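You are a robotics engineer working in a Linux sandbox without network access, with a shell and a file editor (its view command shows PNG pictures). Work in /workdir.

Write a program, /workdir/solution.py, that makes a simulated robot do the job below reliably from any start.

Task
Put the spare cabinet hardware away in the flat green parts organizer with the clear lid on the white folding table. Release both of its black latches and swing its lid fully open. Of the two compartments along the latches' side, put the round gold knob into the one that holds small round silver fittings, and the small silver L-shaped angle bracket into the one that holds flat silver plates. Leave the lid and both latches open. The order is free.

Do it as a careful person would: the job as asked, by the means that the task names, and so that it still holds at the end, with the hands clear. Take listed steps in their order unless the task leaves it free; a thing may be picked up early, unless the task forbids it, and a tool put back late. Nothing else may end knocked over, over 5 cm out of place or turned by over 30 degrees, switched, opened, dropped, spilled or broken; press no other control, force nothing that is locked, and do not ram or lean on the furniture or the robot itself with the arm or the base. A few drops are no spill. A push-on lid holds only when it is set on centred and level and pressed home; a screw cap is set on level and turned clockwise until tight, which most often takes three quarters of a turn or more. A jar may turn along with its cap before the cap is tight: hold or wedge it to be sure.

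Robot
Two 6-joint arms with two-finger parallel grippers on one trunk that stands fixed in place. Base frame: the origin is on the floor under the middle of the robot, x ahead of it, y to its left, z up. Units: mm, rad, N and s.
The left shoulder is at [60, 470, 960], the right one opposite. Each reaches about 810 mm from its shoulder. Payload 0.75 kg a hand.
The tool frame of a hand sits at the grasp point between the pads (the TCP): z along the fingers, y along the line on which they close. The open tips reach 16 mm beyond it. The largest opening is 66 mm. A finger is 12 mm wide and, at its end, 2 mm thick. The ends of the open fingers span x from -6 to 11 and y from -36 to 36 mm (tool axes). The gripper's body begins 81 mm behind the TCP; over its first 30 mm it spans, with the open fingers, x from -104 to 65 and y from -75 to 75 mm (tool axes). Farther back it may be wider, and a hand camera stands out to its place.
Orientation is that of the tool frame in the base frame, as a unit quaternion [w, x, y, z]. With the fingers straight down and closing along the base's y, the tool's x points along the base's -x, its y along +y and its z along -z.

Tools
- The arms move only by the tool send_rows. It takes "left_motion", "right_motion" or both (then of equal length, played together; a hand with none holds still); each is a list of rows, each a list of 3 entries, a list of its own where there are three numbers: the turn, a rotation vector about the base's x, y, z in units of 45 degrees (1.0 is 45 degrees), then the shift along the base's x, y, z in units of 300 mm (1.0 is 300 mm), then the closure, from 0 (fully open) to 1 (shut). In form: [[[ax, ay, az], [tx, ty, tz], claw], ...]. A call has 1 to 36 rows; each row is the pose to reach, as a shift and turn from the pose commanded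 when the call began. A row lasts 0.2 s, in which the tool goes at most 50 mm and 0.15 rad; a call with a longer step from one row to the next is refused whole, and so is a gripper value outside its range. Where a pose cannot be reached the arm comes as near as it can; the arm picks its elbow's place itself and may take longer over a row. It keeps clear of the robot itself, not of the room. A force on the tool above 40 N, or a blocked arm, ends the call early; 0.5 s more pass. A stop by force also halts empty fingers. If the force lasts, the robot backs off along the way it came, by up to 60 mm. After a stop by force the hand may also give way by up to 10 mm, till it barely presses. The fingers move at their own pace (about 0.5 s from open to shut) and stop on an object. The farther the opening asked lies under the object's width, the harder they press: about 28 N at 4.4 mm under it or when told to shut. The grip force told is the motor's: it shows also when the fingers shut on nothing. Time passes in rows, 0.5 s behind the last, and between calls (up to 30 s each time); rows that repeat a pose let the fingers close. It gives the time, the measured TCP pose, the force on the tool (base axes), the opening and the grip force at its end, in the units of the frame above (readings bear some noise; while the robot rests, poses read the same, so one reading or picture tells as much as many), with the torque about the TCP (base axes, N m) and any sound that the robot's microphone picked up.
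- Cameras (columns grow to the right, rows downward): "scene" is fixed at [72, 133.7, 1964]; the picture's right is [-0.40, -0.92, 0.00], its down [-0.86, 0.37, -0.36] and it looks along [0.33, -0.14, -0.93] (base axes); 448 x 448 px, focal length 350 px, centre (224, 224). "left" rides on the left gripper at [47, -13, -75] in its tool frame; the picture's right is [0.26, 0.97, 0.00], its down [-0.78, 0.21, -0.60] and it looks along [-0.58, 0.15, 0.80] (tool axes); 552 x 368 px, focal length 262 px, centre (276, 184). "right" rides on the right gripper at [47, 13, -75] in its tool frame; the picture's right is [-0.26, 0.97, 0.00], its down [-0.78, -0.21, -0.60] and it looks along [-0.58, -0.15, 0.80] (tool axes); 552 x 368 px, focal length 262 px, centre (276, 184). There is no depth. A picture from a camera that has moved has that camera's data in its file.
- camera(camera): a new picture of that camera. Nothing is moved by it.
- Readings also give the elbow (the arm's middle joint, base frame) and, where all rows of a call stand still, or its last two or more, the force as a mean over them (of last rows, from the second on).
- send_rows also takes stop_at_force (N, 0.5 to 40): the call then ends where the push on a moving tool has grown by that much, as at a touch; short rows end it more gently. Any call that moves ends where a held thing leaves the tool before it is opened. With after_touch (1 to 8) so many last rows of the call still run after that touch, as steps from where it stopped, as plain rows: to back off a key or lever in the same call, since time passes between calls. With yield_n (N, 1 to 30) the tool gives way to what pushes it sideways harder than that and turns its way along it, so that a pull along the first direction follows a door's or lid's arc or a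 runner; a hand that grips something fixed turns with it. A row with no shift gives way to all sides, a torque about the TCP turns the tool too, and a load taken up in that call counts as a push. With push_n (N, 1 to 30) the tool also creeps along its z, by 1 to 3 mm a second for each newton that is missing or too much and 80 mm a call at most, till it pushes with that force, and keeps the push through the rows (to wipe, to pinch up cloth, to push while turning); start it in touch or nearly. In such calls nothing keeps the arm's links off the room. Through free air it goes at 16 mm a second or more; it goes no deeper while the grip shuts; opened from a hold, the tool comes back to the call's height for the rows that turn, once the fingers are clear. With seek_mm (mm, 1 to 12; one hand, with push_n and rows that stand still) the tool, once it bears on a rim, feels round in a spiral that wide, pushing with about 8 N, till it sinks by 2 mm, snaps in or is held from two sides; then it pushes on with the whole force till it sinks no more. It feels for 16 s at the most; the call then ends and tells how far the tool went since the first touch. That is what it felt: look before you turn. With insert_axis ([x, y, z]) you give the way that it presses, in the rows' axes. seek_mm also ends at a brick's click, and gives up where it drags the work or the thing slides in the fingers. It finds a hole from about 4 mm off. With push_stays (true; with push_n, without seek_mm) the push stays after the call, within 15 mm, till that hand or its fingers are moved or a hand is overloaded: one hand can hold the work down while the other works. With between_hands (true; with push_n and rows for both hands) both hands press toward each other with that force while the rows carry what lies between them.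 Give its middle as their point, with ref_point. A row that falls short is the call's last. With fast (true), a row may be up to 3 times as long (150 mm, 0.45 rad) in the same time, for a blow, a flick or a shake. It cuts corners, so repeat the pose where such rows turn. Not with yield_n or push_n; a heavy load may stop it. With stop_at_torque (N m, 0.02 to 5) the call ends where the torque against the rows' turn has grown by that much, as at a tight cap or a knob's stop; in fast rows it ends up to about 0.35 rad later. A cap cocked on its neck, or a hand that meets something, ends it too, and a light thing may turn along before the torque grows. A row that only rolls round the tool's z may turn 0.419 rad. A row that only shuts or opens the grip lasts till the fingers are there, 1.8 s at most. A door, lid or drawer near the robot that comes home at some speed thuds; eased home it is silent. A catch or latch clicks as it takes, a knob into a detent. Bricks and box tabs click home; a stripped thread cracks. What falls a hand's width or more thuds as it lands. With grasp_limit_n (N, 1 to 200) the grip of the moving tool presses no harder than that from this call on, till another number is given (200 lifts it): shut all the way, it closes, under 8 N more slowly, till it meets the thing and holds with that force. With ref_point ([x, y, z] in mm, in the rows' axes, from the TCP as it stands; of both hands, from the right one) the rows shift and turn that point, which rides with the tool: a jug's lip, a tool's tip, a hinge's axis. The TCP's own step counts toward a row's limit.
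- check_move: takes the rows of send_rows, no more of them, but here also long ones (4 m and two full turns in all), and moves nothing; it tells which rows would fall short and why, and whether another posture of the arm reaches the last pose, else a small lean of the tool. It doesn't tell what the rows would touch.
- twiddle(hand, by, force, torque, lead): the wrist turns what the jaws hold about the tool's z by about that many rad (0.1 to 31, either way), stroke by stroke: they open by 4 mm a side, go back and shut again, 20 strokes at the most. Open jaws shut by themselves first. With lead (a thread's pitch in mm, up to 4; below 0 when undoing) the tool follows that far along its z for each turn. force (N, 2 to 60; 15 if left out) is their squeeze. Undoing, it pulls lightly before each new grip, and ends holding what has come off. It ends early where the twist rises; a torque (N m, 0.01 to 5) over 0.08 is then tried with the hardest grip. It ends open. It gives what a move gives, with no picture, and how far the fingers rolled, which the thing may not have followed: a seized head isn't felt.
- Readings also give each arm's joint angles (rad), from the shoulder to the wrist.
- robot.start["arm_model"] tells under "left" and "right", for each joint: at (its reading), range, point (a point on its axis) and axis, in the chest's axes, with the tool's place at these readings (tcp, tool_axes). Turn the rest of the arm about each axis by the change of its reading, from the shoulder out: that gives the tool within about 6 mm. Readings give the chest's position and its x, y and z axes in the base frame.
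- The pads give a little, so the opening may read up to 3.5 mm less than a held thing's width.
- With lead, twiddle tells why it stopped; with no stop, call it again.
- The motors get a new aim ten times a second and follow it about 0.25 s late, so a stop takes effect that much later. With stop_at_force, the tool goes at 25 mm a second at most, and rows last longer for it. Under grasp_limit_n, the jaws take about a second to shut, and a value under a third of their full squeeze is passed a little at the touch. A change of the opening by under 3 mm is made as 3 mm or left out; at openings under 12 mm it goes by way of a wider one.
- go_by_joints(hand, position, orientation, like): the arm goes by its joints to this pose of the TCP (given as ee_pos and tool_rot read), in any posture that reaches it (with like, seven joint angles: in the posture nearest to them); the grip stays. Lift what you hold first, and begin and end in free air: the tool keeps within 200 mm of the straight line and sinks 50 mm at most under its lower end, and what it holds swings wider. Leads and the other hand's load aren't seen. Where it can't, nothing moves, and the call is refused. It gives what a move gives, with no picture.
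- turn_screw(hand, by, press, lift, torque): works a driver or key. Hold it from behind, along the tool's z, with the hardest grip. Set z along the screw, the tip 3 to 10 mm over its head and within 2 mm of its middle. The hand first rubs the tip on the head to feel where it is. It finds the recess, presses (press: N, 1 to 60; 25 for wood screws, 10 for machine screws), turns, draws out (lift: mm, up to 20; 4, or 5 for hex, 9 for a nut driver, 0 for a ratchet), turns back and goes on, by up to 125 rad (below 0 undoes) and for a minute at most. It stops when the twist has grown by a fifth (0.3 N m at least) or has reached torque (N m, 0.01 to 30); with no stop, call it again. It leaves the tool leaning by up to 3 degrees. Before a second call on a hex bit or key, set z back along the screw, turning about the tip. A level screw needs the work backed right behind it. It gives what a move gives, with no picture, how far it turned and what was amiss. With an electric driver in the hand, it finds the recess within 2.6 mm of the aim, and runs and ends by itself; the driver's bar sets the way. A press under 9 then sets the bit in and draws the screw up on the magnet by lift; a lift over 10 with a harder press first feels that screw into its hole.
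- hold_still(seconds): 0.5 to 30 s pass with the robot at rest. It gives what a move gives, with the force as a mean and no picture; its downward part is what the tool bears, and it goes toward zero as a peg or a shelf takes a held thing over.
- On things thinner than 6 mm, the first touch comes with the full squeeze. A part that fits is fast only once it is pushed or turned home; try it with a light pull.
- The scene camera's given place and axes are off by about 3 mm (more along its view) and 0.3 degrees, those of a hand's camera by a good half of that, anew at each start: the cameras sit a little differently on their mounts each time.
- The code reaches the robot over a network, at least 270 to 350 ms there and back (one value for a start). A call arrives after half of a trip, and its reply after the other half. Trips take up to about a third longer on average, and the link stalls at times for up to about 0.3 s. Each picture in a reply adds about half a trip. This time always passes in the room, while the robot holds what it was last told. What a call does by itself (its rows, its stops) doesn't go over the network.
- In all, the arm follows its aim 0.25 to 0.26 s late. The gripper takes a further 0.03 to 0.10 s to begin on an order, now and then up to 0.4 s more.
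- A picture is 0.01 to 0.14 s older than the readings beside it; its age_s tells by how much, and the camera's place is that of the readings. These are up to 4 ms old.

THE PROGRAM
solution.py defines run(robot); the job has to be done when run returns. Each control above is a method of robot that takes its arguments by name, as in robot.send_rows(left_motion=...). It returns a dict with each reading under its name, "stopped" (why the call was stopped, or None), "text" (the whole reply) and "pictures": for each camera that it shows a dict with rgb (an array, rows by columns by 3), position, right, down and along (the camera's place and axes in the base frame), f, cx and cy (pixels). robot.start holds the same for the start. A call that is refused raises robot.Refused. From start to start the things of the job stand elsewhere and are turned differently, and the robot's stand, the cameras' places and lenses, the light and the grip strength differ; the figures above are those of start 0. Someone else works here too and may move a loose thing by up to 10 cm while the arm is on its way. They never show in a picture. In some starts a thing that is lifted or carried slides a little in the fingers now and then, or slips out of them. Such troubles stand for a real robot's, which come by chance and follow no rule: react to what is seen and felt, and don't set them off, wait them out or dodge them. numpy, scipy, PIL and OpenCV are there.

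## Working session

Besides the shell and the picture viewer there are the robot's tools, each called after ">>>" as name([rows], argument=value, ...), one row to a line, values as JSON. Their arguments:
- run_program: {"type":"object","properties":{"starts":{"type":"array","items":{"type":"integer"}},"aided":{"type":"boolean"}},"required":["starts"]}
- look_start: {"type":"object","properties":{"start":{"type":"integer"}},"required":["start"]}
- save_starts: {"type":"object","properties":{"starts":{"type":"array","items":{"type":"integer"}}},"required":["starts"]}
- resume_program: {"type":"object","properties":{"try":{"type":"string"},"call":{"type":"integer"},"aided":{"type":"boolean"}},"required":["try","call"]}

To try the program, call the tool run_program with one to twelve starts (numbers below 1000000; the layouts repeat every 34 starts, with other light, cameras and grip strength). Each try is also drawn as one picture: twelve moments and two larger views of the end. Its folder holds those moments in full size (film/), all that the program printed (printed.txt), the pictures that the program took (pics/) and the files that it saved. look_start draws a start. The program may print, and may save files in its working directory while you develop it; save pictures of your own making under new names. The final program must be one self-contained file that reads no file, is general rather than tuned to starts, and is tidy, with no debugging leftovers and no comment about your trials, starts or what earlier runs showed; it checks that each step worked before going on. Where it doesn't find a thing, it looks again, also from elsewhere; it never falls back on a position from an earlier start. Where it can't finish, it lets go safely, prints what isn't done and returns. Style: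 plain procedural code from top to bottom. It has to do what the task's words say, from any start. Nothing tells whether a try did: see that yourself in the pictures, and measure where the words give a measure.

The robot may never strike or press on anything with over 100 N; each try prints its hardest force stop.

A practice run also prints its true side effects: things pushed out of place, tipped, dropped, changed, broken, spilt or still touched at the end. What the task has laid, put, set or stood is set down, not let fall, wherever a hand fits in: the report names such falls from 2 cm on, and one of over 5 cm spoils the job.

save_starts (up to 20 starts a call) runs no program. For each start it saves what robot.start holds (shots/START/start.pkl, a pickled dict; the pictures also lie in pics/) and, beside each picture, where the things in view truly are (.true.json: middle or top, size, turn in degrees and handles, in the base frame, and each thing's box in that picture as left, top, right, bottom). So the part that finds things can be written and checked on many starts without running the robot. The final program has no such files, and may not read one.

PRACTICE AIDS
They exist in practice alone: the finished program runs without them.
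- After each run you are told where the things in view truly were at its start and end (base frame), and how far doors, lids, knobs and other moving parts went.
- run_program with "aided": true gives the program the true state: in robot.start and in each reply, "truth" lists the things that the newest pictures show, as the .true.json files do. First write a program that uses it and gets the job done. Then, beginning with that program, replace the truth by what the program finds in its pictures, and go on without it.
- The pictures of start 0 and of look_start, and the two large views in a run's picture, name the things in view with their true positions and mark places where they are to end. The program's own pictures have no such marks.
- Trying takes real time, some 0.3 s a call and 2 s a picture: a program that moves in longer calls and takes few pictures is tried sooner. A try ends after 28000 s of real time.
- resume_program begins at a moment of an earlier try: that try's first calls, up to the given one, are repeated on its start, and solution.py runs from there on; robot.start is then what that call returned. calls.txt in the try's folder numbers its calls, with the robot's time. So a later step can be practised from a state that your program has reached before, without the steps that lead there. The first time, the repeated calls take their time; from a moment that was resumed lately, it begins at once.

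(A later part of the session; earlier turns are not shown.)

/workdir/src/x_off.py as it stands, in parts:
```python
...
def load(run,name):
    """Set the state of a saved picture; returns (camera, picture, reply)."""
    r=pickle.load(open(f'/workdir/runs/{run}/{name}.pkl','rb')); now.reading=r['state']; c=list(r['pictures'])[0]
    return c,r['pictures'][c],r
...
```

```bash
cd /workdir; cat src/x_aid.py src/x_off.py dev/all.py; echo ------; cat dev/e13.py; echo -----; cat dev/e14.py; echo ----; cat dev/t1.py dev/t2.py
```

```text
# ======== dev helpers
import pickle, time
from PIL import Image
np.set_printoptions(precision=1, suppress=True, linewidth=170)
def truth(r,name):
    t=r.get('truth') or []
    if isinstance(t,dict): t=t['things']
    for x in t:
        if x['name']==name: return x
def parts(r):
    return [(x['name'][10:],x.get('now')) if 'now' in x else (x['centre'][:2],x['yaw']) for x in r['truth'] if x['name'].startswith('organizer ') or x['name']=='parts organizer']
def true_org(r):
    l=truth(r,'organizer lid'); a=np.array(l['axis']); u=unit([-a[1],a[0],0])
    o=np.array(l['pivot'])+161*u; o[2]=0
    return o,np.column_stack([u,np.cross(Z,u),Z])
def snap(c,name):
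    r=dict(now.robot.camera(camera=c))
    r['state']={k:v for k,v in now.reading.items() if k not in('pictures','text','truth')}
    pickle.dump(r,open(name+'.pkl','wb')); Image.fromarray(r['pictures'][c]['rgb']).save(name+'.png')
    return r
def begin(robot):
    now.robot, now.reading = robot, robot.start
    now.offset={h:np.zeros(3) for h in HANDS}; now.skew={h:np.eye(3) for h in HANDS}
    now.aim={h:joints(h) for h in HANDS}; now.claw={h:0. for h in HANDS}; now.adrift={h:False for h in HANDS}; now.edge=260
def tell(h,tag=''):
    p,R=pose(h); t=now.reading['text']
    print(tag,h,'t',now.reading['t'],'tip',now.axes.T@(p+R@TIP-now.origin),'F',now.reading[h+'_force'],'w',width(h),now.reading['stopped'] or '', '' if t.startswith('t:') else t.split('t: ')[0], [l for l in t.split('\n') if 'sound' in l] or '')
import json
def layout(i):
    class Rb: start=pickle.load(open(f'/workdir/shots/{i}/start.pkl','rb'))
    begin(Rb)
    r={'truth':json.load(open(f'/workdir/shots/{i}/pics/000_scene.true.json'))['things']}
    now.origin,now.axes=true_org(r); now.latch={-1:0.,1:0.}; now.lid=0
    d=truth(r,'impact driver')
    now.driver=None
    if d: now.driver=(np.array(d['centre'][:2]+[0.]),turn(Z,np.radians(d['yaw'])))
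    elif i==4: now.driver=(np.array([480,-250,0.]),turn(Z,np.radians(10)))
    return r

def load(run,name):
    """Set the state of a saved picture; returns (camera, picture, reply)."""
    r=pickle.load(open(f'/workdir/runs/{run}/{name}.pkl','rb')); now.reading=r['state']; c=list(r['pictures'])[0]
    return c,r['pictures'][c],r
def draw(view,marks,pts=None,s=2,extra=None):
    im=np.clip(np.exp(view.logs)-20,0,255).astype('uint8'); im=cv2.resize(im,None,fx=s,fy=s,interpolation=cv2.INTER_CUBIC)
    px=project(view,marks.points if pts is None else pts)
    for p,k in zip(px,marks.kind): cv2.circle(im,tuple(np.round(((p+.5)*s-.5)*8).astype(int).tolist()),7,[(255,0,0),(255,0,255),(0,0,255),(255,255,0),(255,0,0)][k],-1,shift=3)
    if extra: cv2.putText(im,extra,(5,20),0,0.6,(255,255,0),2)
    return im
def sheet(ims,cols,out='/workdir/dev/m.png',scale=1):
    h=max(i.shape[0] for i in ims); w=max(i.shape[1] for i in ims); W=np.zeros((h*((len(ims)+cols-1)//cols),w*cols,3),'uint8')
    for k,i in enumerate(ims): W[k//cols*h:k//cols*h+i.shape[0],k%cols*w:k%cols*w+i.shape[1]]=i
    Image.fromarray(cv2.resize(W,None,fx=scale,fy=scale,interpolation=cv2.INTER_AREA)).save(out)
import glob,time
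exec(''.join(open(f).read() for f in sorted(glob.glob('/workdir/src/[0-9]*.py'))+['/workdir/src/x_aid.py','/workdir/src/x_off.py']))
------

def refresh(name):
    r=snap('scene',name); now.origin,now.axes=true_org(r); print(name,parts(r)); return r
def plan_spread(side,hand):
    heading,tilt,sense=grid(np.arange(-30,31,7.5),np.arange(-55,56,5),[0,1])
    way=apply(turn(Z,np.radians(heading)),now.axes[:,0])
    R=turn(way,np.radians(tilt))@np.stack([np.cross(way,-Z),way,0*way-Z],-1)@turn(Z,np.pi*sense)
    p=on_tip(at(LATCH_LIP,side*LATCH_V,LID_TOP)-13*way,R)
    q=solve(hand,np.stack([p+30*Z,p-15*Z,p+25*way],1),R[:,None])
    cost=0.4*np.abs(tilt)+0.02*heading**2+strain(q).max(1)+2*np.abs(q[:,0,5]-joints(hand)[5]); cost[~continuous(q)]=np.inf
    k=first_that(cost,lambda i:(room_gap(hand,q[i],40,neighbour_boxes()).min(1)>12))
    return None if k is None else SimpleNamespace(cost=cost[k],hand=hand,R=R[k],way=way[k],p=p[k],q=q[k],tilt=tilt[k],heading=heading[k])
def run(robot):
    begin(robot); r=robot.start
    now.origin,now.axes=true_org(r); now.unlatched={-1:False,1:False}; now.lid=0
    d=truth(r,'impact driver'); now.driver=(np.array(d['centre'][:2]+[0.]),turn(Z,np.radians(d['yaw']))) if d else None
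    home={h:joints(h) for h in HANDS}
    for side in (1,-1):
        ps=[p for p in (plan_spread(side,w) for w in HANDS) if p]
        if not ps: print('no plan'); continue
        p=min(ps,key=lambda p:p.cost); w=p.hand
        print('side',side,w,p.tilt,p.heading,p.q[1,2])
        if norm(joints(OTHER[w])-home[OTHER[w]])>0.1: travel(OTHER[w],home[OTHER[w]])
        travel(w,p.q[0],1); reach(w,p.p+8*Z,p.R,exact=True)
        send(w,[now.aim[w]]*8,push_n=24,push_stays=True,insert_axis=[0,0,-1]); tell(w,'press')
        p0,R0=true_pose(w,now.aim[w]); wr=p0-200*R0[:,2]; ax=unit(np.cross(R0[:,2],p.way))
        for op,a in ((22,2.5),(36,4),(66,6)):
            R1=turn(ax,np.radians(a))@R0
            send(w,[solve(w,wr+200*R1[:,2],R1)]*4,claw=1-op/66,push_n=24,push_stays=True,insert_axis=[0,0,-1]); tell(w,op)
            print('    grip',now.reading[w+'_grip_force'],'lean %.1f'%np.degrees(pose(w)[1][2,1]*np.sign(p.way@p.R[:,1])),parts(snap(w,'l%d_%d'%(side,op))) if op>30 else '')
            if now.reading['stopped']: break
        send(w,[solve(w,true_pose(w,now.aim[w])[0]+70*Z,R1)]); tell(w,'up')
        now.unlatched[side]=True
    refresh('end')
-----

def run(robot):
    begin(robot); r=robot.start
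    now.origin,now.axes=true_org(r); now.unlatched={-1:False,1:False}; now.lid=0
    d=truth(r,'impact driver'); now.driver=(np.array(d['centre'][:2]+[0.]),turn(Z,np.radians(d['yaw']))) if d else None
    home={h:joints(h) for h in HANDS}; rng=np.random.default_rng(int(now.origin[0])); u,v,_=now.axes.T
    for h in HANDS:
        jobs=[(at(110,0,975),300,None),(at(140,65,975),190,u),(at(140,65,975),140,u),(at(140,-65,975),190,u),(at(150,0,975),200,v)]
        if h=='left':
            for n in('brass cabinet knob','angle bracket'):
                c=np.array(truth(r,n)['centre']); jobs+=[(c,220,None),(c,150,None)]
        for k,(t,dist,al) in enumerate(jobs):
            q=plan_view(h,t,dist,joints(h),extra=None if al is None else lambda R:60*(1-np.abs(R[...,1]@al)))
            if q is None: print(h,k,'no view'); continue
            try: travel(h,q,0)
            except Trouble as e: print(e); continue
            snap(h,'%s%d'%(h[0],k))
        travel(h,home[h])
    pickle.dump(robot.start,open('start.pkl','wb'))
----
exec(open('/workdir/dev/all.py').read())
import os
ims=[]
for st in (1,3,7,15,22,30):
    layout(st)
    for n in ['l0','l1','l2','l3','l4','r0','r1','r2','r3','r4']:
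        if not os.path.exists(f'/workdir/runs/014_start{st}/{n}.pkl'): continue
        h,pic,r=load(f'014_start{st}',n); v=view_of(h,pic); p,R=pose(h); t=time.time()
        m,sc=align(v,organizer_model(),p,[.05]*3+[6,6,6])
        d=displaced(v,p,m); mk=outline(d,*organizer_model())
        print(st,n,'score %.2f n %3d'%(sc,len(mk.kind)),'skew tool',np.degrees(-R.T@m[:3]),'world',np.degrees(-m[:3]),'off',-m[3:],'tool',-R.T@m[3:],'%.1fs'%(time.time()-t))
        if (st,n) in[(1,'r0'),(1,'l1'),(22,'r2'),(15,'r3')]: ims.append(draw(d,mk))
sheet(ims,2,scale=0.85)
exec(open('/workdir/dev/all.py').read())
import os,collections
rows=[]; keys={}; fits=[]
for st in (1,3,7,15,22,30):
    layout(st)
    for n in ['l0','l1','l2','l3','l4','r0','r1','r2','r3','r4']:
        if not os.path.exists(f'/workdir/runs/014_start{st}/{n}.pkl'): continue
        h,pic,r=load(f'014_start{st}',n); v=view_of(h,pic); p,R=pose(h)
        m,sc=align(v,organizer_model(),p,[.05]*3+[6,6,6]); fits.append((st,n,h,joints(h),m,sc,now.aim[h]))
        d=displaced(v,p,m); mk=outline(d,*organizer_model())
        steps=np.arange(-3,3.1,.125); s0=project(d,mk.points); prof=contrast(d,mk,s0+steps[:,None,None]*mk.normal,0.9)
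        b=prof.argmax(0); w=np.clip(prof.max(0),0,1)**2*(np.abs(steps[b])<2.9); e=steps[b]
        Jp=np.array([((project(d,moved(mk.points,p,np.eye(6)[k]*1e-4))-s0)*mk.normal).sum(-1)/1e-4 for k in range(6)]).T
        loc=(mk.points-now.origin)@now.axes; Jm=collections.defaultdict(lambda:np.zeros(len(e)))
        for ax in range(3):
            g=((project(d,mk.points+1e-3*now.axes[:,ax])-s0)*mk.normal).sum(-1)/1e-3
            for i in range(len(e)):
                val=loc[i,ax]; sg=1
                if ax==1: sg=np.sign(val); val=abs(val)
                if abs(g[i])<1e-3: continue
                Jm[(int(mk.kind[i]),ax,round(val,2))][i]=g[i]*sg
        rows.append((Jp,dict(Jm),e,w))
cnt=collections.Counter()
for Jp,Jm,e,w in rows:
    for k,x in Jm.items(): cnt[k]+=(x**2*w).sum()
ks=sorted(k for k in cnt if cnt[k]>25 and not(k[1]==1 and k[2]==0)); x=np.zeros(len(ks)); res=[e*0 for _,_,e,_ in rows]
for it in range(8):
    A=np.eye(len(ks))*0.5; B=np.zeros(len(ks)); st=[]
    for (Jp,Jm,e,w),r in zip(rows,res):
        M=np.array([Jm.get(k,0*e) for k in ks]).T; ww=w/(1+(r/0.7)**2); H=np.linalg.inv((Jp.T*ww)@Jp+np.diag([100]*3+[0.01]*3)); P=Jp@H@(Jp.T*ww)
        A+=(M.T*ww)@(M-P@M); B+=(M.T*ww)@(e-P@e); st.append((M,P))
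    fix=[i for i,k in enumerate(ks) if k==(0,2,978.0)]
    for i in fix: A[i,i]+=1e4
    # latch centre stays at v=65
    c=np.array([k[0]==0 and k[1]==1 and k[2] in(45,85) for k in ks])*1.; A+=1e4*np.outer(c,c)
    c=np.array([k==(0,0,156.) or k==(0,0,160.) for k in ks])*1.; A+=5*np.outer(c,c)
    x=np.linalg.solve(A,B); res=[(e-M@x)-P@(e-M@x) for (M,P),(_,_,e,_) in zip(st,rows)]
sd=np.sqrt(np.diag(np.linalg.inv(A)))
for k,a,s in zip(ks,x,sd): print('BLACK TAB CASE RIDGE'.split()[k[0]],'uvz'[k[1]],k[2],'-> %.1f +-%.1f'%(k[2]+a,s))
print(np.median(np.abs(np.concatenate(res))))
pickle.dump(fits,open('/workdir/dev/fits.pkl','wb'))
```

View /workdir/start0/pics/000_scene.png

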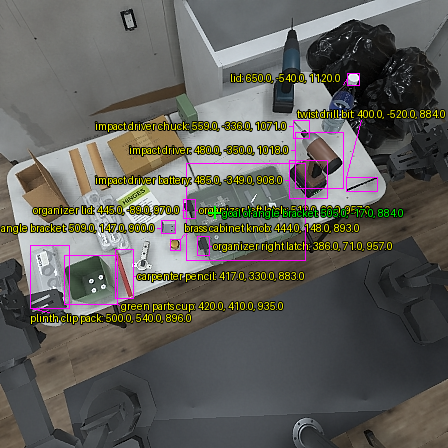

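View /workdir/dev/sheet0.png

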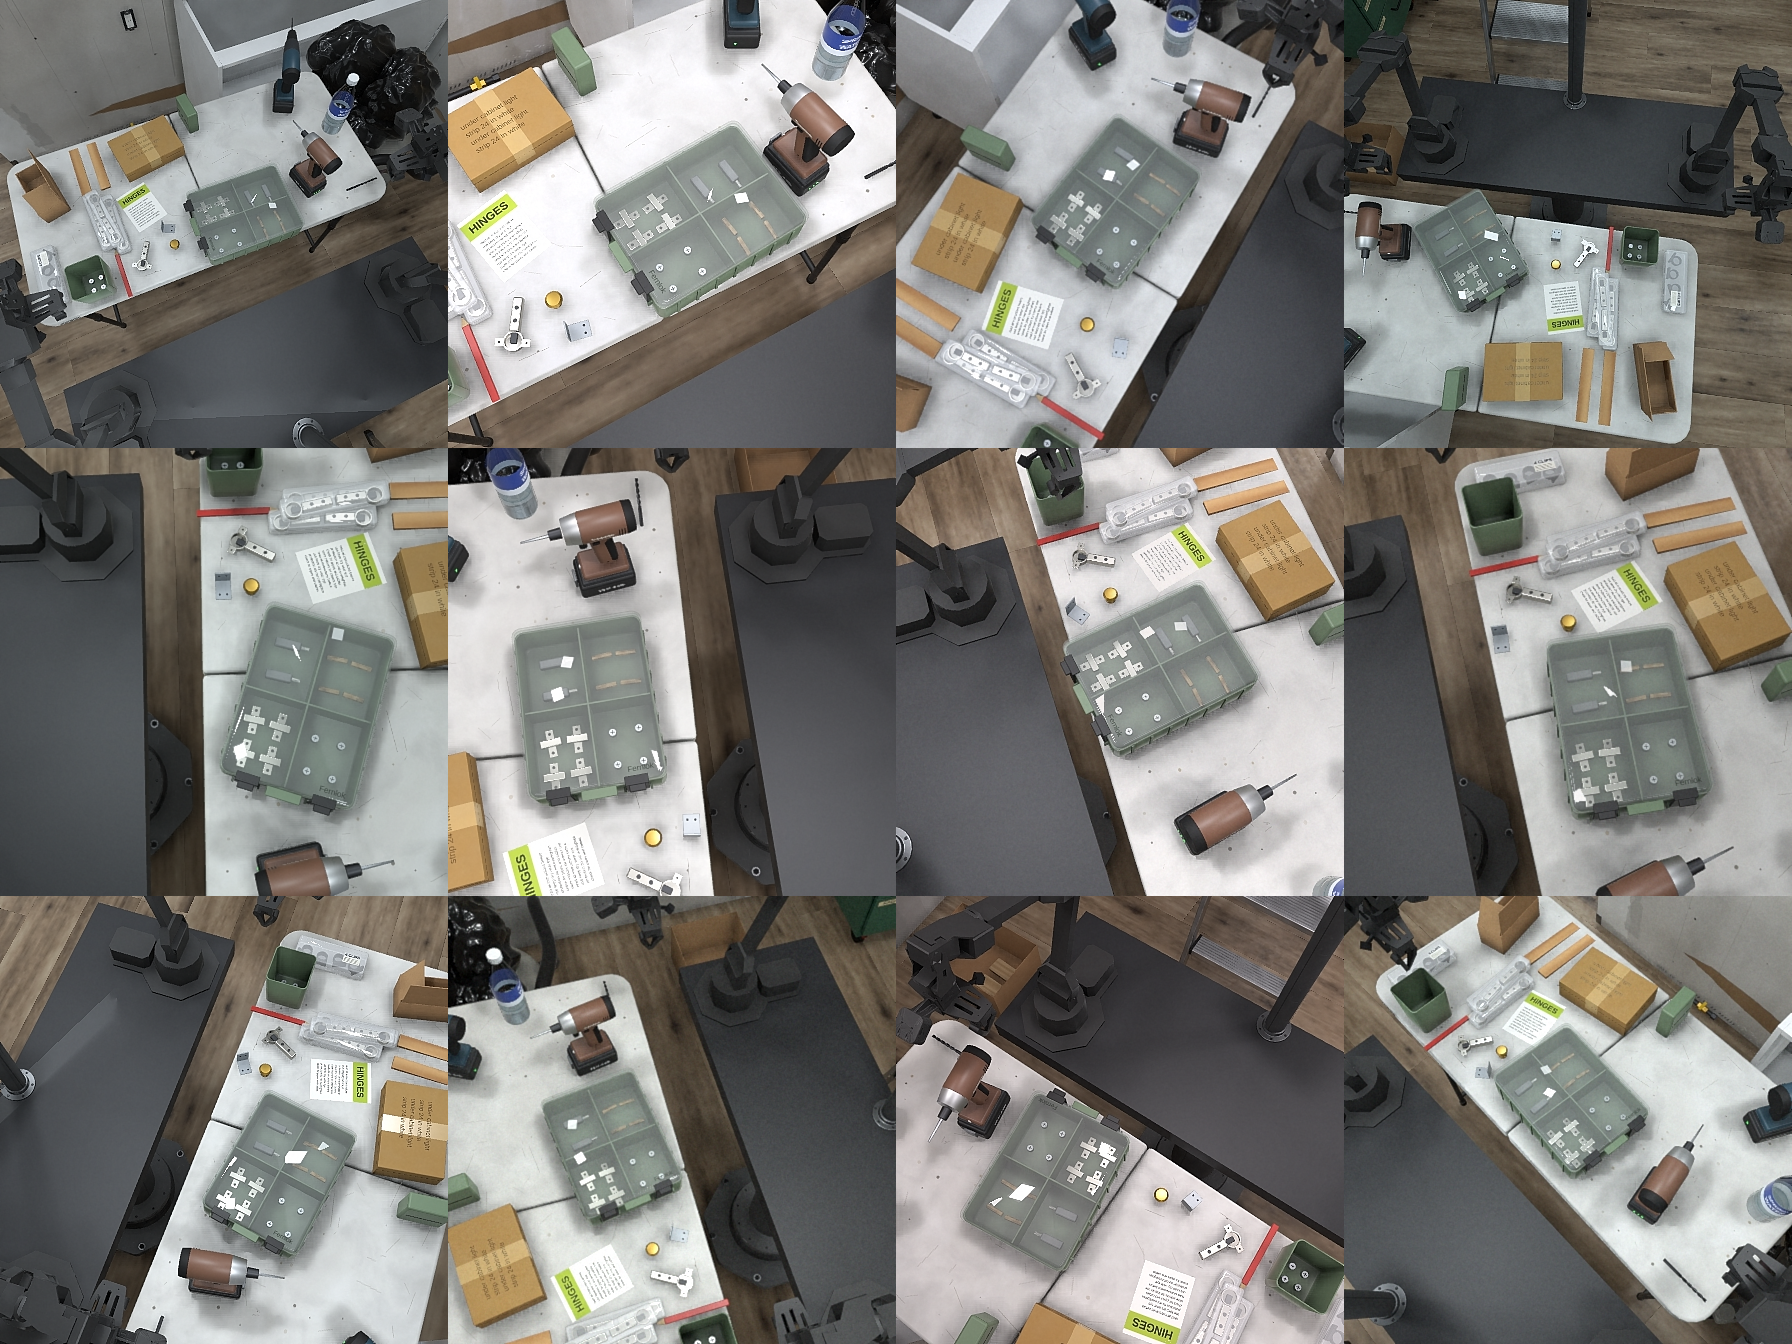

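```bash
cd /workdir; cat dev/tab.py; python dev/tab.py; cat shots/1/pics/000_scene.true.json | python -c "
import json,sys
for t in json.load(sys.stdin)['things']: print(t)"
```

```text
import json,pickle,numpy as np
for i in range(34):
    t=json.load(open(f'shots/{i}/pics/000_scene.true.json'))['things']
    s=pickle.load(open(f'shots/{i}/start.pkl','rb'))
    d={}
    for x in t: d.setdefault(x['name'],x)
    l=d.get('organizer lid')
    def g(n):
        x=d.get(n)
        if not x: return None
        return (x.get('centre',x.get('top')),x.get('yaw'),x.get('tilt'))
    comp=[(x['name'],x['top'],x['yaw'],x['size']) for x in t if 'compart' in x['name']]
    print(i,'lid',l['centre'],'ang %.1f'%np.degrees(np.arctan2(l['axis'][1],l['axis'][0])),l['shut_open'],'knob',g('brass cabinet knob'),'br',g('angle bracket'),comp, 'drv',g('impact driver'))
    print('     cam',s['pictures']['scene']['position'],s['pictures']['scene']['along'],s['pictures']['scene']['f'],s['pictures']['left']['f'],s['chest position'],s['left_ee_pos'])
0 lid [445.0, -89.0, 970.0] ang -2.3 [0.0, 105.0] knob ([444.0, 148.0, 893.0], 87.0, 0) br ([509.0, 147.0, 900.0], -115.0, 0) [("organizer's front left compartment", [505.0, -17.0, 884.0], 180.0, [100.0, 136.0])] drv ([480.0, -350.0, 1018.0], 10.0, 180)
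     cam [  72.   133.7 1964. ] [ 0.3286 -0.1413 -0.9338] 349.8 262.4 [0.0, 0.0, 959.8] [300.0, 469.9, 1158.6]
1 lid [414.0, -73.0, 970.0] ang 4.0 [0.0, 105.0] knob ([405.0, 222.0, 893.0], 88.0, 0) br ([339.0, 206.0, 900.0], -102.0, 0) [("organizer's front right compartment", [351.0, -3.0, 884.0], -174.0, [100.0, 136.0])] drv ([430.0, -300.0, 1018.0], 10.0, 180)
     cam [  65.7  166.7 1965.3] [ 0.3258 -0.1716 -0.9297] 615.4 262.4 [-0.1, -0.0, 960.0] [300.2, 469.7, 1157.5]
2 lid [467.0, -152.0, 970.0] ang -6.9 [0.0, 105.0] knob ([387.0, 104.0, 893.0], -83.0, 0) br ([303.0, 110.0, 900.0], 112.0, 0) [("organizer's front right compartment", [419.0, -72.0, 884.0], 175.0, [100.0, 136.0]), ("organizer's front left compartment", [533.0, -85.0, 884.0], 175.0, [100.0, 136.0])] drv ([380.0, -400.0, 1018.0], 10.0, 180)
     cam [ 295.4  128.6 2005.1] [ 0.1287 -0.2217 -0.9666] 514.5 262.4 [-0.1, -0.1, 960.0] [300.5, 469.9, 1158.0]
3 lid [437.0, -246.0, 970.0] ang -50.7 [0.0, 105.0] knob ([444.0, 15.0, 893.0], -28.0, 0) br ([345.0, 3.0, 900.0], -180.0, 0) [("organizer's front right compartment", [458.0, -155.0, 884.0], 131.0, [100.0, 136.0])] drv ([430.0, -500.0, 1018.0], 10.0, 180)
     cam [ 621.6   77.7 2000.6] [-0.2776 -0.0336 -0.9601] 352.1 262.4 [0.2, -0.0, 960.1] [300.8, 469.7, 1158.0]
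4 lid [476.0, 77.0, 970.0] ang 160.1 [0.0, 105.0] knob ([393.0, 317.0, 893.0], 60.0, 0) br ([340.0, 320.0, 900.0], -90.0, 0) [("organizer's front right compartment", [505.0, -12.0, 884.0], -18.0, [100.0, 136.0]), ("organizer's front left compartment", [397.0, 27.0, 884.0], -18.0, [100.0, 136.0])] drv None
     cam [ 322.9  -93.9 2009.1] [ 0.0087  0.2141 -0.9768] 615.4 262.4 [-0.2, 0.1, 959.9] [300.3, 469.6, 1158.6]
5 lid [483.0, -111.0, 970.0] ang 3.4 [0.0, 105.0] knob ([393.0, 126.0, 893.0], 7.0, 0) br ([324.0, 111.0, 900.0], -96.0, 0) [("organizer's front left compartment", [535.0, -34.0, 884.0], -175.0, [100.0, 136.0])] drv ([430.0, -400.0, 1018.0], 10.0, 180)
     cam [ 372.1  221.9 1991.9] [-0.0394 -0.3398 -0.9397] 615.4 262.4 [-0.0, -0.0, 960.0] [300.4, 470.3, 1157.8]
6 lid [392.0, 158.0, 970.0] ang 98.6 [0.0, 105.0] knob ([357.0, 351.0, 893.0], -66.0, 0) br ([281.0, 337.0, 900.0], -54.0, 0) [("organizer's front right compartment", [327.0, 90.0, 884.0], -80.0, [100.0, 136.0]), ("organizer's front left compartment", [310.0, 203.0, 884.0], -80.0, [100.0, 136.0])] drv None
     cam [ 198.5 -168.5 1991.8] [ 0.1012  0.3054 -0.9468] 575.2 262.4 [0.2, -0.0, 959.9] [300.5, 469.7, 1157.8]
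7 lid [500.0, -16.0, 970.0] ang 174.2 [0.0, 105.0] knob ([458.0, 212.0, 893.0], -1.0, 0) br ([323.0, 211.0, 900.0], -96.0, 0) [("organizer's front right compartment", [549.0, -95.0, 884.0], -4.0, [100.0, 136.0])] drv ([430.0, -300.0, 1018.0], 10.0, 180)
     cam [ 310.8 -323.5 1959. ] [ 0.1019  0.3803 -0.9192] 615.4 262.4 [-0.0, 0.2, 960.1] [300.6, 469.8, 1157.8]
8 lid [494.0, -39.0, 970.0] ang 169.6 [0.0, 105.0] knob ([385.0, 214.0, 893.0], -7.0, 0) br ([331.0, 214.0, 900.0], -58.0, 0) [("organizer's front right compartment", [537.0, -122.0, 884.0], -9.0, [100.0, 136.0]), ("organizer's front left compartment", [425.0, -101.0, 884.0], -9.0, [100.0, 136.0])] drv ([430.0, -300.0, 1018.0], 10.0, 180)
     cam [ 499.3 -447.8 2276.3] [-0.1173  0.3438 -0.9317] 615.4 262.4 [0.1, -0.0, 960.0] [300.4, 470.0, 1158.3]
9 lid [500.0, -78.0, 970.0] ang 7.5 [0.0, 105.0] knob ([473.0, 177.0, 893.0], -84.0, 0) br ([405.0, 159.0, 900.0], 152.0, 0) [("organizer's front left compartment", [546.0, 3.0, 884.0], -171.0, [100.0, 136.0])] drv ([480.0, -350.0, 1018.0], 10.0, 180)
     cam [ 524.5  493.2 2261.9] [-0.1186 -0.4027 -0.9076] 615.4 262.4 [0.1, 0.0, 959.9] [300.7, 470.4, 1158.3]
10 lid [433.0, -226.0, 970.0] ang 95.8 [0.0, 105.0] knob ([329.0, -11.0, 893.0], -70.0, 0) br ([299.0, 52.0, 900.0], 164.0, 0) [("organizer's front right compartment", [365.0, -291.0, 884.0], -82.0, [100.0, 136.0]), ("organizer's front left compartment", [353.0, -177.0, 884.0], -82.0, [100.0, 136.0])] drv ([380.0, -450.0, 1018.0], 10.0, 180)
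     cam [ 531.6   13.6 1992. ] [-0.2557 -0.1687 -0.9519] 506.5 262.4 [0.1, -0.1, 960.1] [300.3, 469.9, 1158.5]
11 lid [406.0, 45.0, 970.0] ang 175.4 [0.0, 105.0] knob ([382.0, 277.0, 893.0], -122.0, 0) br ([311.0, 272.0, 900.0], 131.0, 0) [("organizer's front right compartment", [456.0, -33.0, 884.0], -3.0, [100.0, 136.0]), ("organizer's front left compartment", [343.0, -24.0, 884.0], -3.0, [100.0, 136.0])] drv ([380.0, -250.0, 1018.0], 10.0, 180)
     cam [  84.3 -279.7 1941.8] [ 0.2574  0.269  -0.9281] 458.4 262.4 [-0.1, 0.2, 960.0] [300.3, 470.1, 1158.5]
12 lid [380.0, 169.0, 970.0] ang 101.5 [0.0, 105.0] knob ([389.0, 374.0, 893.0], 12.0, 0) br ([295.0, 356.0, 900.0], -53.0, 0) [("organizer's front right compartment", [319.0, 99.0, 884.0], -77.0, [100.0, 136.0])] drv None
     cam [  70.7  111.7 1980.4] [ 0.2008  0.1262 -0.9715] 417.5 262.4 [-0.0, -0.1, 959.9] [300.2, 469.8, 1158.0]
13 lid [528.0, -28.0, 970.0] ang 176.6 [0.0, 105.0] knob ([443.0, 190.0, 893.0], 149.0, 0) br ([376.0, 189.0, 900.0], -51.0, 0) [("organizer's front left compartment", [467.0, -99.0, 884.0], -1.0, [100.0, 136.0])] drv ([430.0, -300.0, 1018.0], 10.0, 180)
     cam [  53.3  -36.4 1950.8] [ 0.3602  0.156  -0.9197] 417.1 262.4 [-0.1, 0.1, 959.9] [300.7, 469.9, 1158.3]
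14 lid [429.0, -43.0, 970.0] ang -5.1 [0.0, 105.0] knob ([394.0, 161.0, 893.0], -164.0, 0) br ([321.0, 160.0, 900.0], 175.0, 0) [("organizer's front right compartment", [379.0, 36.0, 884.0], 177.0, [100.0, 136.0]), ("organizer's front left compartment", [493.0, 26.0, 884.0], 177.0, [100.0, 136.0])] drv ([430.0, -350.0, 1018.0], 10.0, 180)
     cam [ 645.3 -114.9 1951.6] [-0.341   0.0881 -0.9359] 341.9 262.4 [-0.1, -0.2, 960.0] [300.7, 470.5, 1158.4]
15 lid [402.0, -102.0, 970.0] ang 74.3 [0.0, 105.0] knob ([291.0, 154.0, 893.0], -67.0, 0) br ([264.0, 217.0, 900.0], 174.0, 0) [("organizer's front left compartment", [346.0, -27.0, 884.0], -104.0, [100.0, 136.0])] drv ([380.0, -350.0, 1018.0], 10.0, 180)
     cam [ -69.6   16.4 1944.6] [ 0.4152 -0.0166 -0.9096] 330.0 262.4 [-0.0, 0.2, 959.9] [300.6, 469.5, 1157.8]
16 lid [519.0, -70.0, 970.0] ang 4.6 [0.0, 105.0] knob ([437.0, 180.0, 893.0], -3.0, 0) br ([488.0, 138.0, 900.0], 66.0, 0) [("organizer's front left compartment", [570.0, 8.0, 884.0], -173.0, [100.0, 136.0])] drv ([480.0, -350.0, 1018.0], 10.0, 180)
     cam [ 234.1  100.1 2002.6] [ 0.2054 -0.1168 -0.9717] 552.8 262.4 [-0.1, 0.1, 960.1] [300.7, 469.7, 1158.1]
17 lid [501.0, -77.0, 970.0] ang 28.6 [0.0, 105.0] knob ([498.0, 171.0, 893.0], -72.0, 0) br ([392.0, 160.0, 900.0], 31.0, 0) [("organizer's front left compartment", [515.0, 16.0, 884.0], -149.0, [100.0, 136.0])] drv ([480.0, -350.0, 1018.0], 10.0, 180)
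     cam [  49.8   18.4 1965.4] [ 0.3753 -0.0177 -0.9267] 320.0 262.4 [0.2, -0.0, 960.0] [300.3, 470.2, 1157.7]
18 lid [431.0, 151.0, 970.0] ang 109.9 [0.0, 105.0] knob ([459.0, 429.0, 893.0], 104.0, 0) br ([381.0, 369.0, 900.0], -116.0, 0) [("organizer's front right compartment", [381.0, 72.0, 884.0], -68.0, [100.0, 136.0]), ("organizer's front left compartment", [342.0, 179.0, 884.0], -68.0, [100.0, 136.0])] drv None
     cam [  87.3   20.7 1999.3] [ 0.2401  0.1546 -0.9584] 466.0 262.4 [0.2, -0.2, 960.0] [300.3, 469.6, 1158.1]
19 lid [400.0, -31.0, 970.0] ang 0.0 [0.0, 105.0] knob ([408.0, 229.0, 893.0], -102.0, 0) br ([326.0, 179.0, 900.0], 173.0, 0) [("organizer's front right compartment", [343.0, 43.0, 884.0], -178.0, [100.0, 136.0]), ("organizer's front left compartment", [457.0, 43.0, 884.0], -178.0, [100.0, 136.0])] drv ([430.0, -300.0, 1018.0], 10.0, 180)
     cam [ -37.1 -111.1 1940.5] [ 0.3918 -0.0087 -0.92  ] 434.5 262.4 [0.1, -0.0, 960.2] [300.3, 470.4, 1158.2]
20 lid [404.0, -164.0, 970.0] ang 91.1 [0.0, 105.0] knob ([401.0, 67.0, 893.0], 91.0, 0) br ([307.0, 60.0, 900.0], 80.0, 0) [("organizer's front right compartment", [331.0, -222.0, 884.0], -87.0, [100.0, 136.0]), ("organizer's front left compartment", [329.0, -108.0, 884.0], -87.0, [100.0, 136.0])] drv ([380.0, -450.0, 1018.0], 10.0, 180)
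     cam [  66.7 -138.6 1971. ] [ 0.283  -0.0156 -0.959 ] 457.6 262.4 [0.1, -0.1, 960.1] [300.4, 469.5, 1158.3]
21 lid [480.0, -83.0, 970.0] ang -4.0 [0.0, 105.0] knob ([513.0, 168.0, 893.0], -27.0, 0) br ([454.0, 129.0, 900.0], -143.0, 0) [("organizer's front right compartment", [428.0, -5.0, 884.0], 178.0, [100.0, 136.0]), ("organizer's front left compartment", [542.0, -13.0, 884.0], 178.0, [100.0, 136.0])] drv ([480.0, -350.0, 1018.0], 10.0, 180)
     cam [ 377.4   67.2 2016.2] [ 0.0023 -0.164  -0.9865] 610.0 262.4 [0.1, 0.4, 959.9] [300.1, 470.2, 1158.2]
22 lid [501.0, -45.0, 970.0] ang -172.0 [0.0, 105.0] knob ([544.0, 229.0, 893.0], -97.0, 0) br ([431.0, 207.0, 900.0], -24.0, 0) [("organizer's front right compartment", [568.0, -110.0, 884.0], 10.0, [100.0, 136.0]), ("organizer's front left compartment", [455.0, -126.0, 884.0], 10.0, [100.0, 136.0])] drv ([530.0, -300.0, 1018.0], 10.0, 180)
     cam [ 473.  -279.3 1979.6] [-0.0968  0.2847 -0.9537] 571.5 262.4 [0.1, 0.0, 960.0] [300.4, 470.2, 1158.3]
23 lid [373.0, -138.0, 970.0] ang 96.3 [0.0, 105.0] knob ([407.0, 74.0, 893.0], -51.0, 0) br ([273.0, 60.0, 900.0], -145.0, 0) [("organizer's front right compartment", [306.0, -203.0, 884.0], -82.0, [100.0, 136.0]), ("organizer's front left compartment", [293.0, -90.0, 884.0], -82.0, [100.0, 136.0])] drv ([380.0, -450.0, 1018.0], 10.0, 180)
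     cam [  -2.7  130.7 1960.3] [ 0.3369 -0.0309 -0.941 ] 419.4 262.4 [-0.1, -0.2, 960.2] [300.3, 470.3, 1157.6]
24 lid [495.0, 21.0, 970.0] ang -174.9 [0.0, 105.0] knob ([496.0, 242.0, 893.0], 1.0, 0) br ([372.0, 261.0, 900.0], 149.0, 0) [("organizer's front right compartment", [559.0, -47.0, 884.0], 7.0, [100.0, 136.0]), ("organizer's front left compartment", [445.0, -58.0, 884.0], 7.0, [100.0, 136.0])] drv ([480.0, -250.0, 1018.0], 10.0, 180)
     cam [ 435.3 -198.8 2002.2] [-0.0843  0.2289 -0.9698] 615.4 262.4 [-0.1, 0.1, 960.0] [300.6, 469.7, 1158.0]
25 lid [390.0, -119.0, 970.0] ang 88.9 [0.0, 105.0] knob ([405.0, 52.0, 893.0], -142.0, 0) br ([312.0, 73.0, 900.0], 115.0, 0) [] drv ([380.0, -450.0, 1018.0], 10.0, 180)
     cam [ -14.3  -11.8 1962.3] [ 0.3488  0.0118 -0.9371] 329.4 262.4 [-0.0, 0.2, 960.1] [300.1, 469.9, 1157.9]
26 lid [395.0, 5.0, 970.0] ang -128.9 [0.0, 105.0] knob ([364.0, 255.0, 893.0], -137.0, 0) br ([288.0, 237.0, 900.0], 34.0, 0) [("organizer's front right compartment", [489.0, 3.0, 884.0], 53.0, [100.0, 136.0])] drv ([380.0, -250.0, 1018.0], 10.0, 180)
     cam [ 386.5  -87.6 2008.8] [-0.0864  0.1455 -0.9856] 579.2 262.4 [-0.0, 0.0, 959.9] [300.2, 470.5, 1158.4]
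27 lid [498.0, -19.0, 970.0] ang 0.0 [0.0, 105.0] knob ([546.0, 207.0, 893.0], -70.0, 0) br ([475.0, 200.0, 900.0], 175.0, 0) [("organizer's front right compartment", [441.0, 55.0, 884.0], -178.0, [100.0, 136.0]), ("organizer's front left compartment", [555.0, 55.0, 884.0], -178.0, [100.0, 136.0])] drv ([530.0, -300.0, 1018.0], 10.0, 180)
     cam [ 358.7  188.6 2001.8] [ 0.0708 -0.2536 -0.9647] 615.4 262.4 [-0.1, -0.1, 960.0] [300.1, 470.4, 1158.1]
28 lid [501.0, 43.0, 970.0] ang -173.7 [0.0, 105.0] knob ([505.0, 304.0, 893.0], 104.0, 0) br ([445.0, 302.0, 900.0], 10.0, 0) [] drv ([530.0, -200.0, 1018.0], 10.0, 180)
     cam [ 376.2 -182.1 2007.4] [ 0.0468  0.2827 -0.9581] 615.4 262.4 [-0.3, -0.1, 960.0] [300.3, 470.2, 1157.7]
29 lid [423.0, -33.0, 970.0] ang 17.5 [0.0, 105.0] knob ([447.0, 219.0, 893.0], 145.0, 0) br ([356.0, 211.0, 900.0], -71.0, 0) [("organizer's front right compartment", [347.0, 21.0, 884.0], -161.0, [100.0, 136.0])] drv ([430.0, -300.0, 1018.0], 10.0, 180)
     cam [ 229.1  340.8 1943. ] [ 0.0807 -0.4369 -0.8959] 506.2 262.4 [-0.1, -0.0, 960.2] [300.7, 470.5, 1158.4]
30 lid [489.0, -25.0, 970.0] ang 11.0 [0.0, 105.0] knob ([443.0, 210.0, 893.0], 14.0, 0) br ([355.0, 224.0, 900.0], 107.0, 0) [] drv ([430.0, -300.0, 1018.0], 10.0, 180)
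     cam [ 143.   183.  1970.2] [ 0.3174 -0.1698 -0.933 ] 601.3 262.4 [0.0, 0.1, 960.2] [300.4, 470.2, 1157.9]
31 lid [495.0, -54.0, 970.0] ang -6.3 [0.0, 105.0] knob ([540.0, 213.0, 893.0], -149.0, 0) br ([465.0, 208.0, 900.0], 131.0, 0) [("organizer's front right compartment", [447.0, 26.0, 884.0], 175.0, [100.0, 136.0])] drv ([530.0, -300.0, 1018.0], 10.0, 180)
     cam [ 238.     4.6 2009.9] [ 0.1844 -0.0383 -0.9821] 567.0 262.4 [0.0, 0.1, 959.9] [300.6, 469.9, 1157.6]
32 lid [442.0, -38.0, 970.0] ang 4.0 [0.0, 105.0] knob ([392.0, 200.0, 893.0], -106.0, 0) br ([317.0, 217.0, 900.0], -116.0, 0) [("organizer's front right compartment", [379.0, 32.0, 884.0], -174.0, [100.0, 136.0]), ("organizer's front left compartment", [493.0, 40.0, 884.0], -174.0, [100.0, 136.0])] drv ([430.0, -300.0, 1018.0], 10.0, 180)
     cam [ 286.5  357.5 1939.2] [ 0.045  -0.4146 -0.9089] 546.8 262.4 [-0.0, 0.1, 960.1] [300.3, 470.4, 1158.0]
33 lid [373.0, -123.0, 970.0] ang 89.4 [0.0, 105.0] knob ([360.0, 90.0, 893.0], 70.0, 0) br ([297.0, 46.0, 900.0], -91.0, 0) [("organizer's front right compartment", [299.0, -179.0, 884.0], -89.0, [100.0, 136.0]), ("organizer's front left compartment", [299.0, -65.0, 884.0], -89.0, [100.0, 136.0])] drv ([380.0, -400.0, 1018.0], 10.0, 180)
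     cam [-174.3  -96.1 2279.1] [ 0.3625  0.0642 -0.9298] 473.0 262.4 [0.0, -0.1, 960.2] [300.5, 470.5, 1157.9]
{'name': 'organizer left latch', 'centre': [467.0, 89.0, 957.0], 'handles': [[466.0, 96.0, 975.0]], 'moves': 'turns', 'axis': [-1.0, -0.07, 0.0], 'pivot': [467.0, 88.0, 925.0], 'now': 0.0, 'shut_open': [0.0, 60.0], 'box': [144, 210, 167, 242]}
{'name': 'organizer right latch', 'centre': [337.0, 79.0, 957.0], 'handles': [[337.0, 87.0, 975.0]], 'moves': 'turns', 'axis': [-1.0, -0.07, 0.0], 'pivot': [337.0, 79.0, 925.0], 'now': 0.0, 'shut_open': [0.0, 60.0], 'box': [183, 270, 206, 302]}
{'name': 'organizer lid', 'centre': [414.0, -73.0, 970.0], 'handles': [[402.0, 90.0, 961.0]], 'moves': 'turns', 'axis': [1.0, 0.07, 0.0], 'pivot': [426.0, -234.0, 954.0], 'now': -0.0, 'shut_open': [0.0, 105.0], 'box': [145, 121, 361, 309]}
{'name': 'brass cabinet knob', 'centre': [405.0, 222.0, 893.0], 'size': [31.0, 29.0, 27.0], 'yaw': 88.0, 'tilt': 0, 'foot_top_z': [880.0, 907.0], 'box': [97, 291, 115, 309]}
{'name': "organizer's front right compartment", 'top': [351.0, -3.0, 884.0], 'size': [100.0, 136.0], 'yaw': -174.0}
{'name': 'angle bracket', 'centre': [339.0, 206.0, 900.0], 'size': [40.0, 30.0, 40.0], 'yaw': -102.0, 'tilt': 0, 'foot_top_z': [880.0, 920.0], 'box': [115, 320, 144, 342]}
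{'name': 'green parts cup', 'centre': [370.0, 460.0, 935.0], 'size': [105.0, 105.0, 110.0], 'yaw': -90.0, 'tilt': 0, 'foot_top_z': [880.0, 990.0], 'box': [0, 346, 22, 408]}
{'name': 'impact driver', 'centre': [430.0, -300.0, 1018.0], 'size': [124.0, 62.0, 164.0], 'yaw': 10.0, 'tilt': 180, 'foot_top_z': [936.0, 1100.0], 'handles': [[428.0, -300.0, 998.0]], 'box': [324, 83, 407, 179]}
{'name': 'cam fitting', 'centre': [355.0, 475.0, 890.0], 'size': [15.0, 15.0, 12.0], 'yaw': -95.0, 'tilt': 0, 'foot_top_z': [884.0, 896.0]}
{'name': 'cam fitting', 'centre': [354.0, 446.0, 890.0], 'size': [15.0, 15.0, 12.0], 'yaw': -88.0, 'tilt': 0, 'foot_top_z': [884.0, 896.0]}
{'name': 'twist drill bit', 'centre': [350.0, -470.0, 884.0], 'size': [120.0, 8.0, 8.0], 'yaw': -90.0, 'tilt': 0, 'foot_top_z': [880.0, 888.0], 'box': [416, 160, 448, 179]}
{'name': 'cam fitting', 'centre': [385.0, 475.0, 890.0], 'size': [15.0, 15.0, 12.0], 'yaw': -93.0, 'tilt': 0, 'foot_top_z': [884.0, 896.0]}
{'name': 'cam fitting', 'centre': [386.0, 444.0, 890.0], 'size': [15.0, 15.0, 12.0], 'yaw': -93.0, 'tilt': 0, 'foot_top_z': [884.0, 896.0]}
{'name': 'impact driver chuck', 'centre': [509.0, -286.0, 1071.0], 'moves': 'turns', 'axis': [0.98, 0.17, 0.0], 'pivot': [494.0, -289.0, 1071.0], 'now': 0.0, 'shut_open': [0.0, 360.0], 'box': [313, 63, 344, 95]}
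{'name': 'carpenter pencil', 'centre': [367.0, 380.0, 883.0], 'size': [145.0, 14.0, 7.0], 'yaw': 0.0, 'tilt': 0, 'foot_top_z': [880.0, 887.0], 'box': [13, 317, 52, 403]}
{'name': 'lid', 'centre': [600.0, -490.0, 1120.0], 'size': [33.0, 33.0, 13.0], 'yaw': -90.0, 'tilt': 0, 'foot_top_z': [1113.0, 1126.0]}
```

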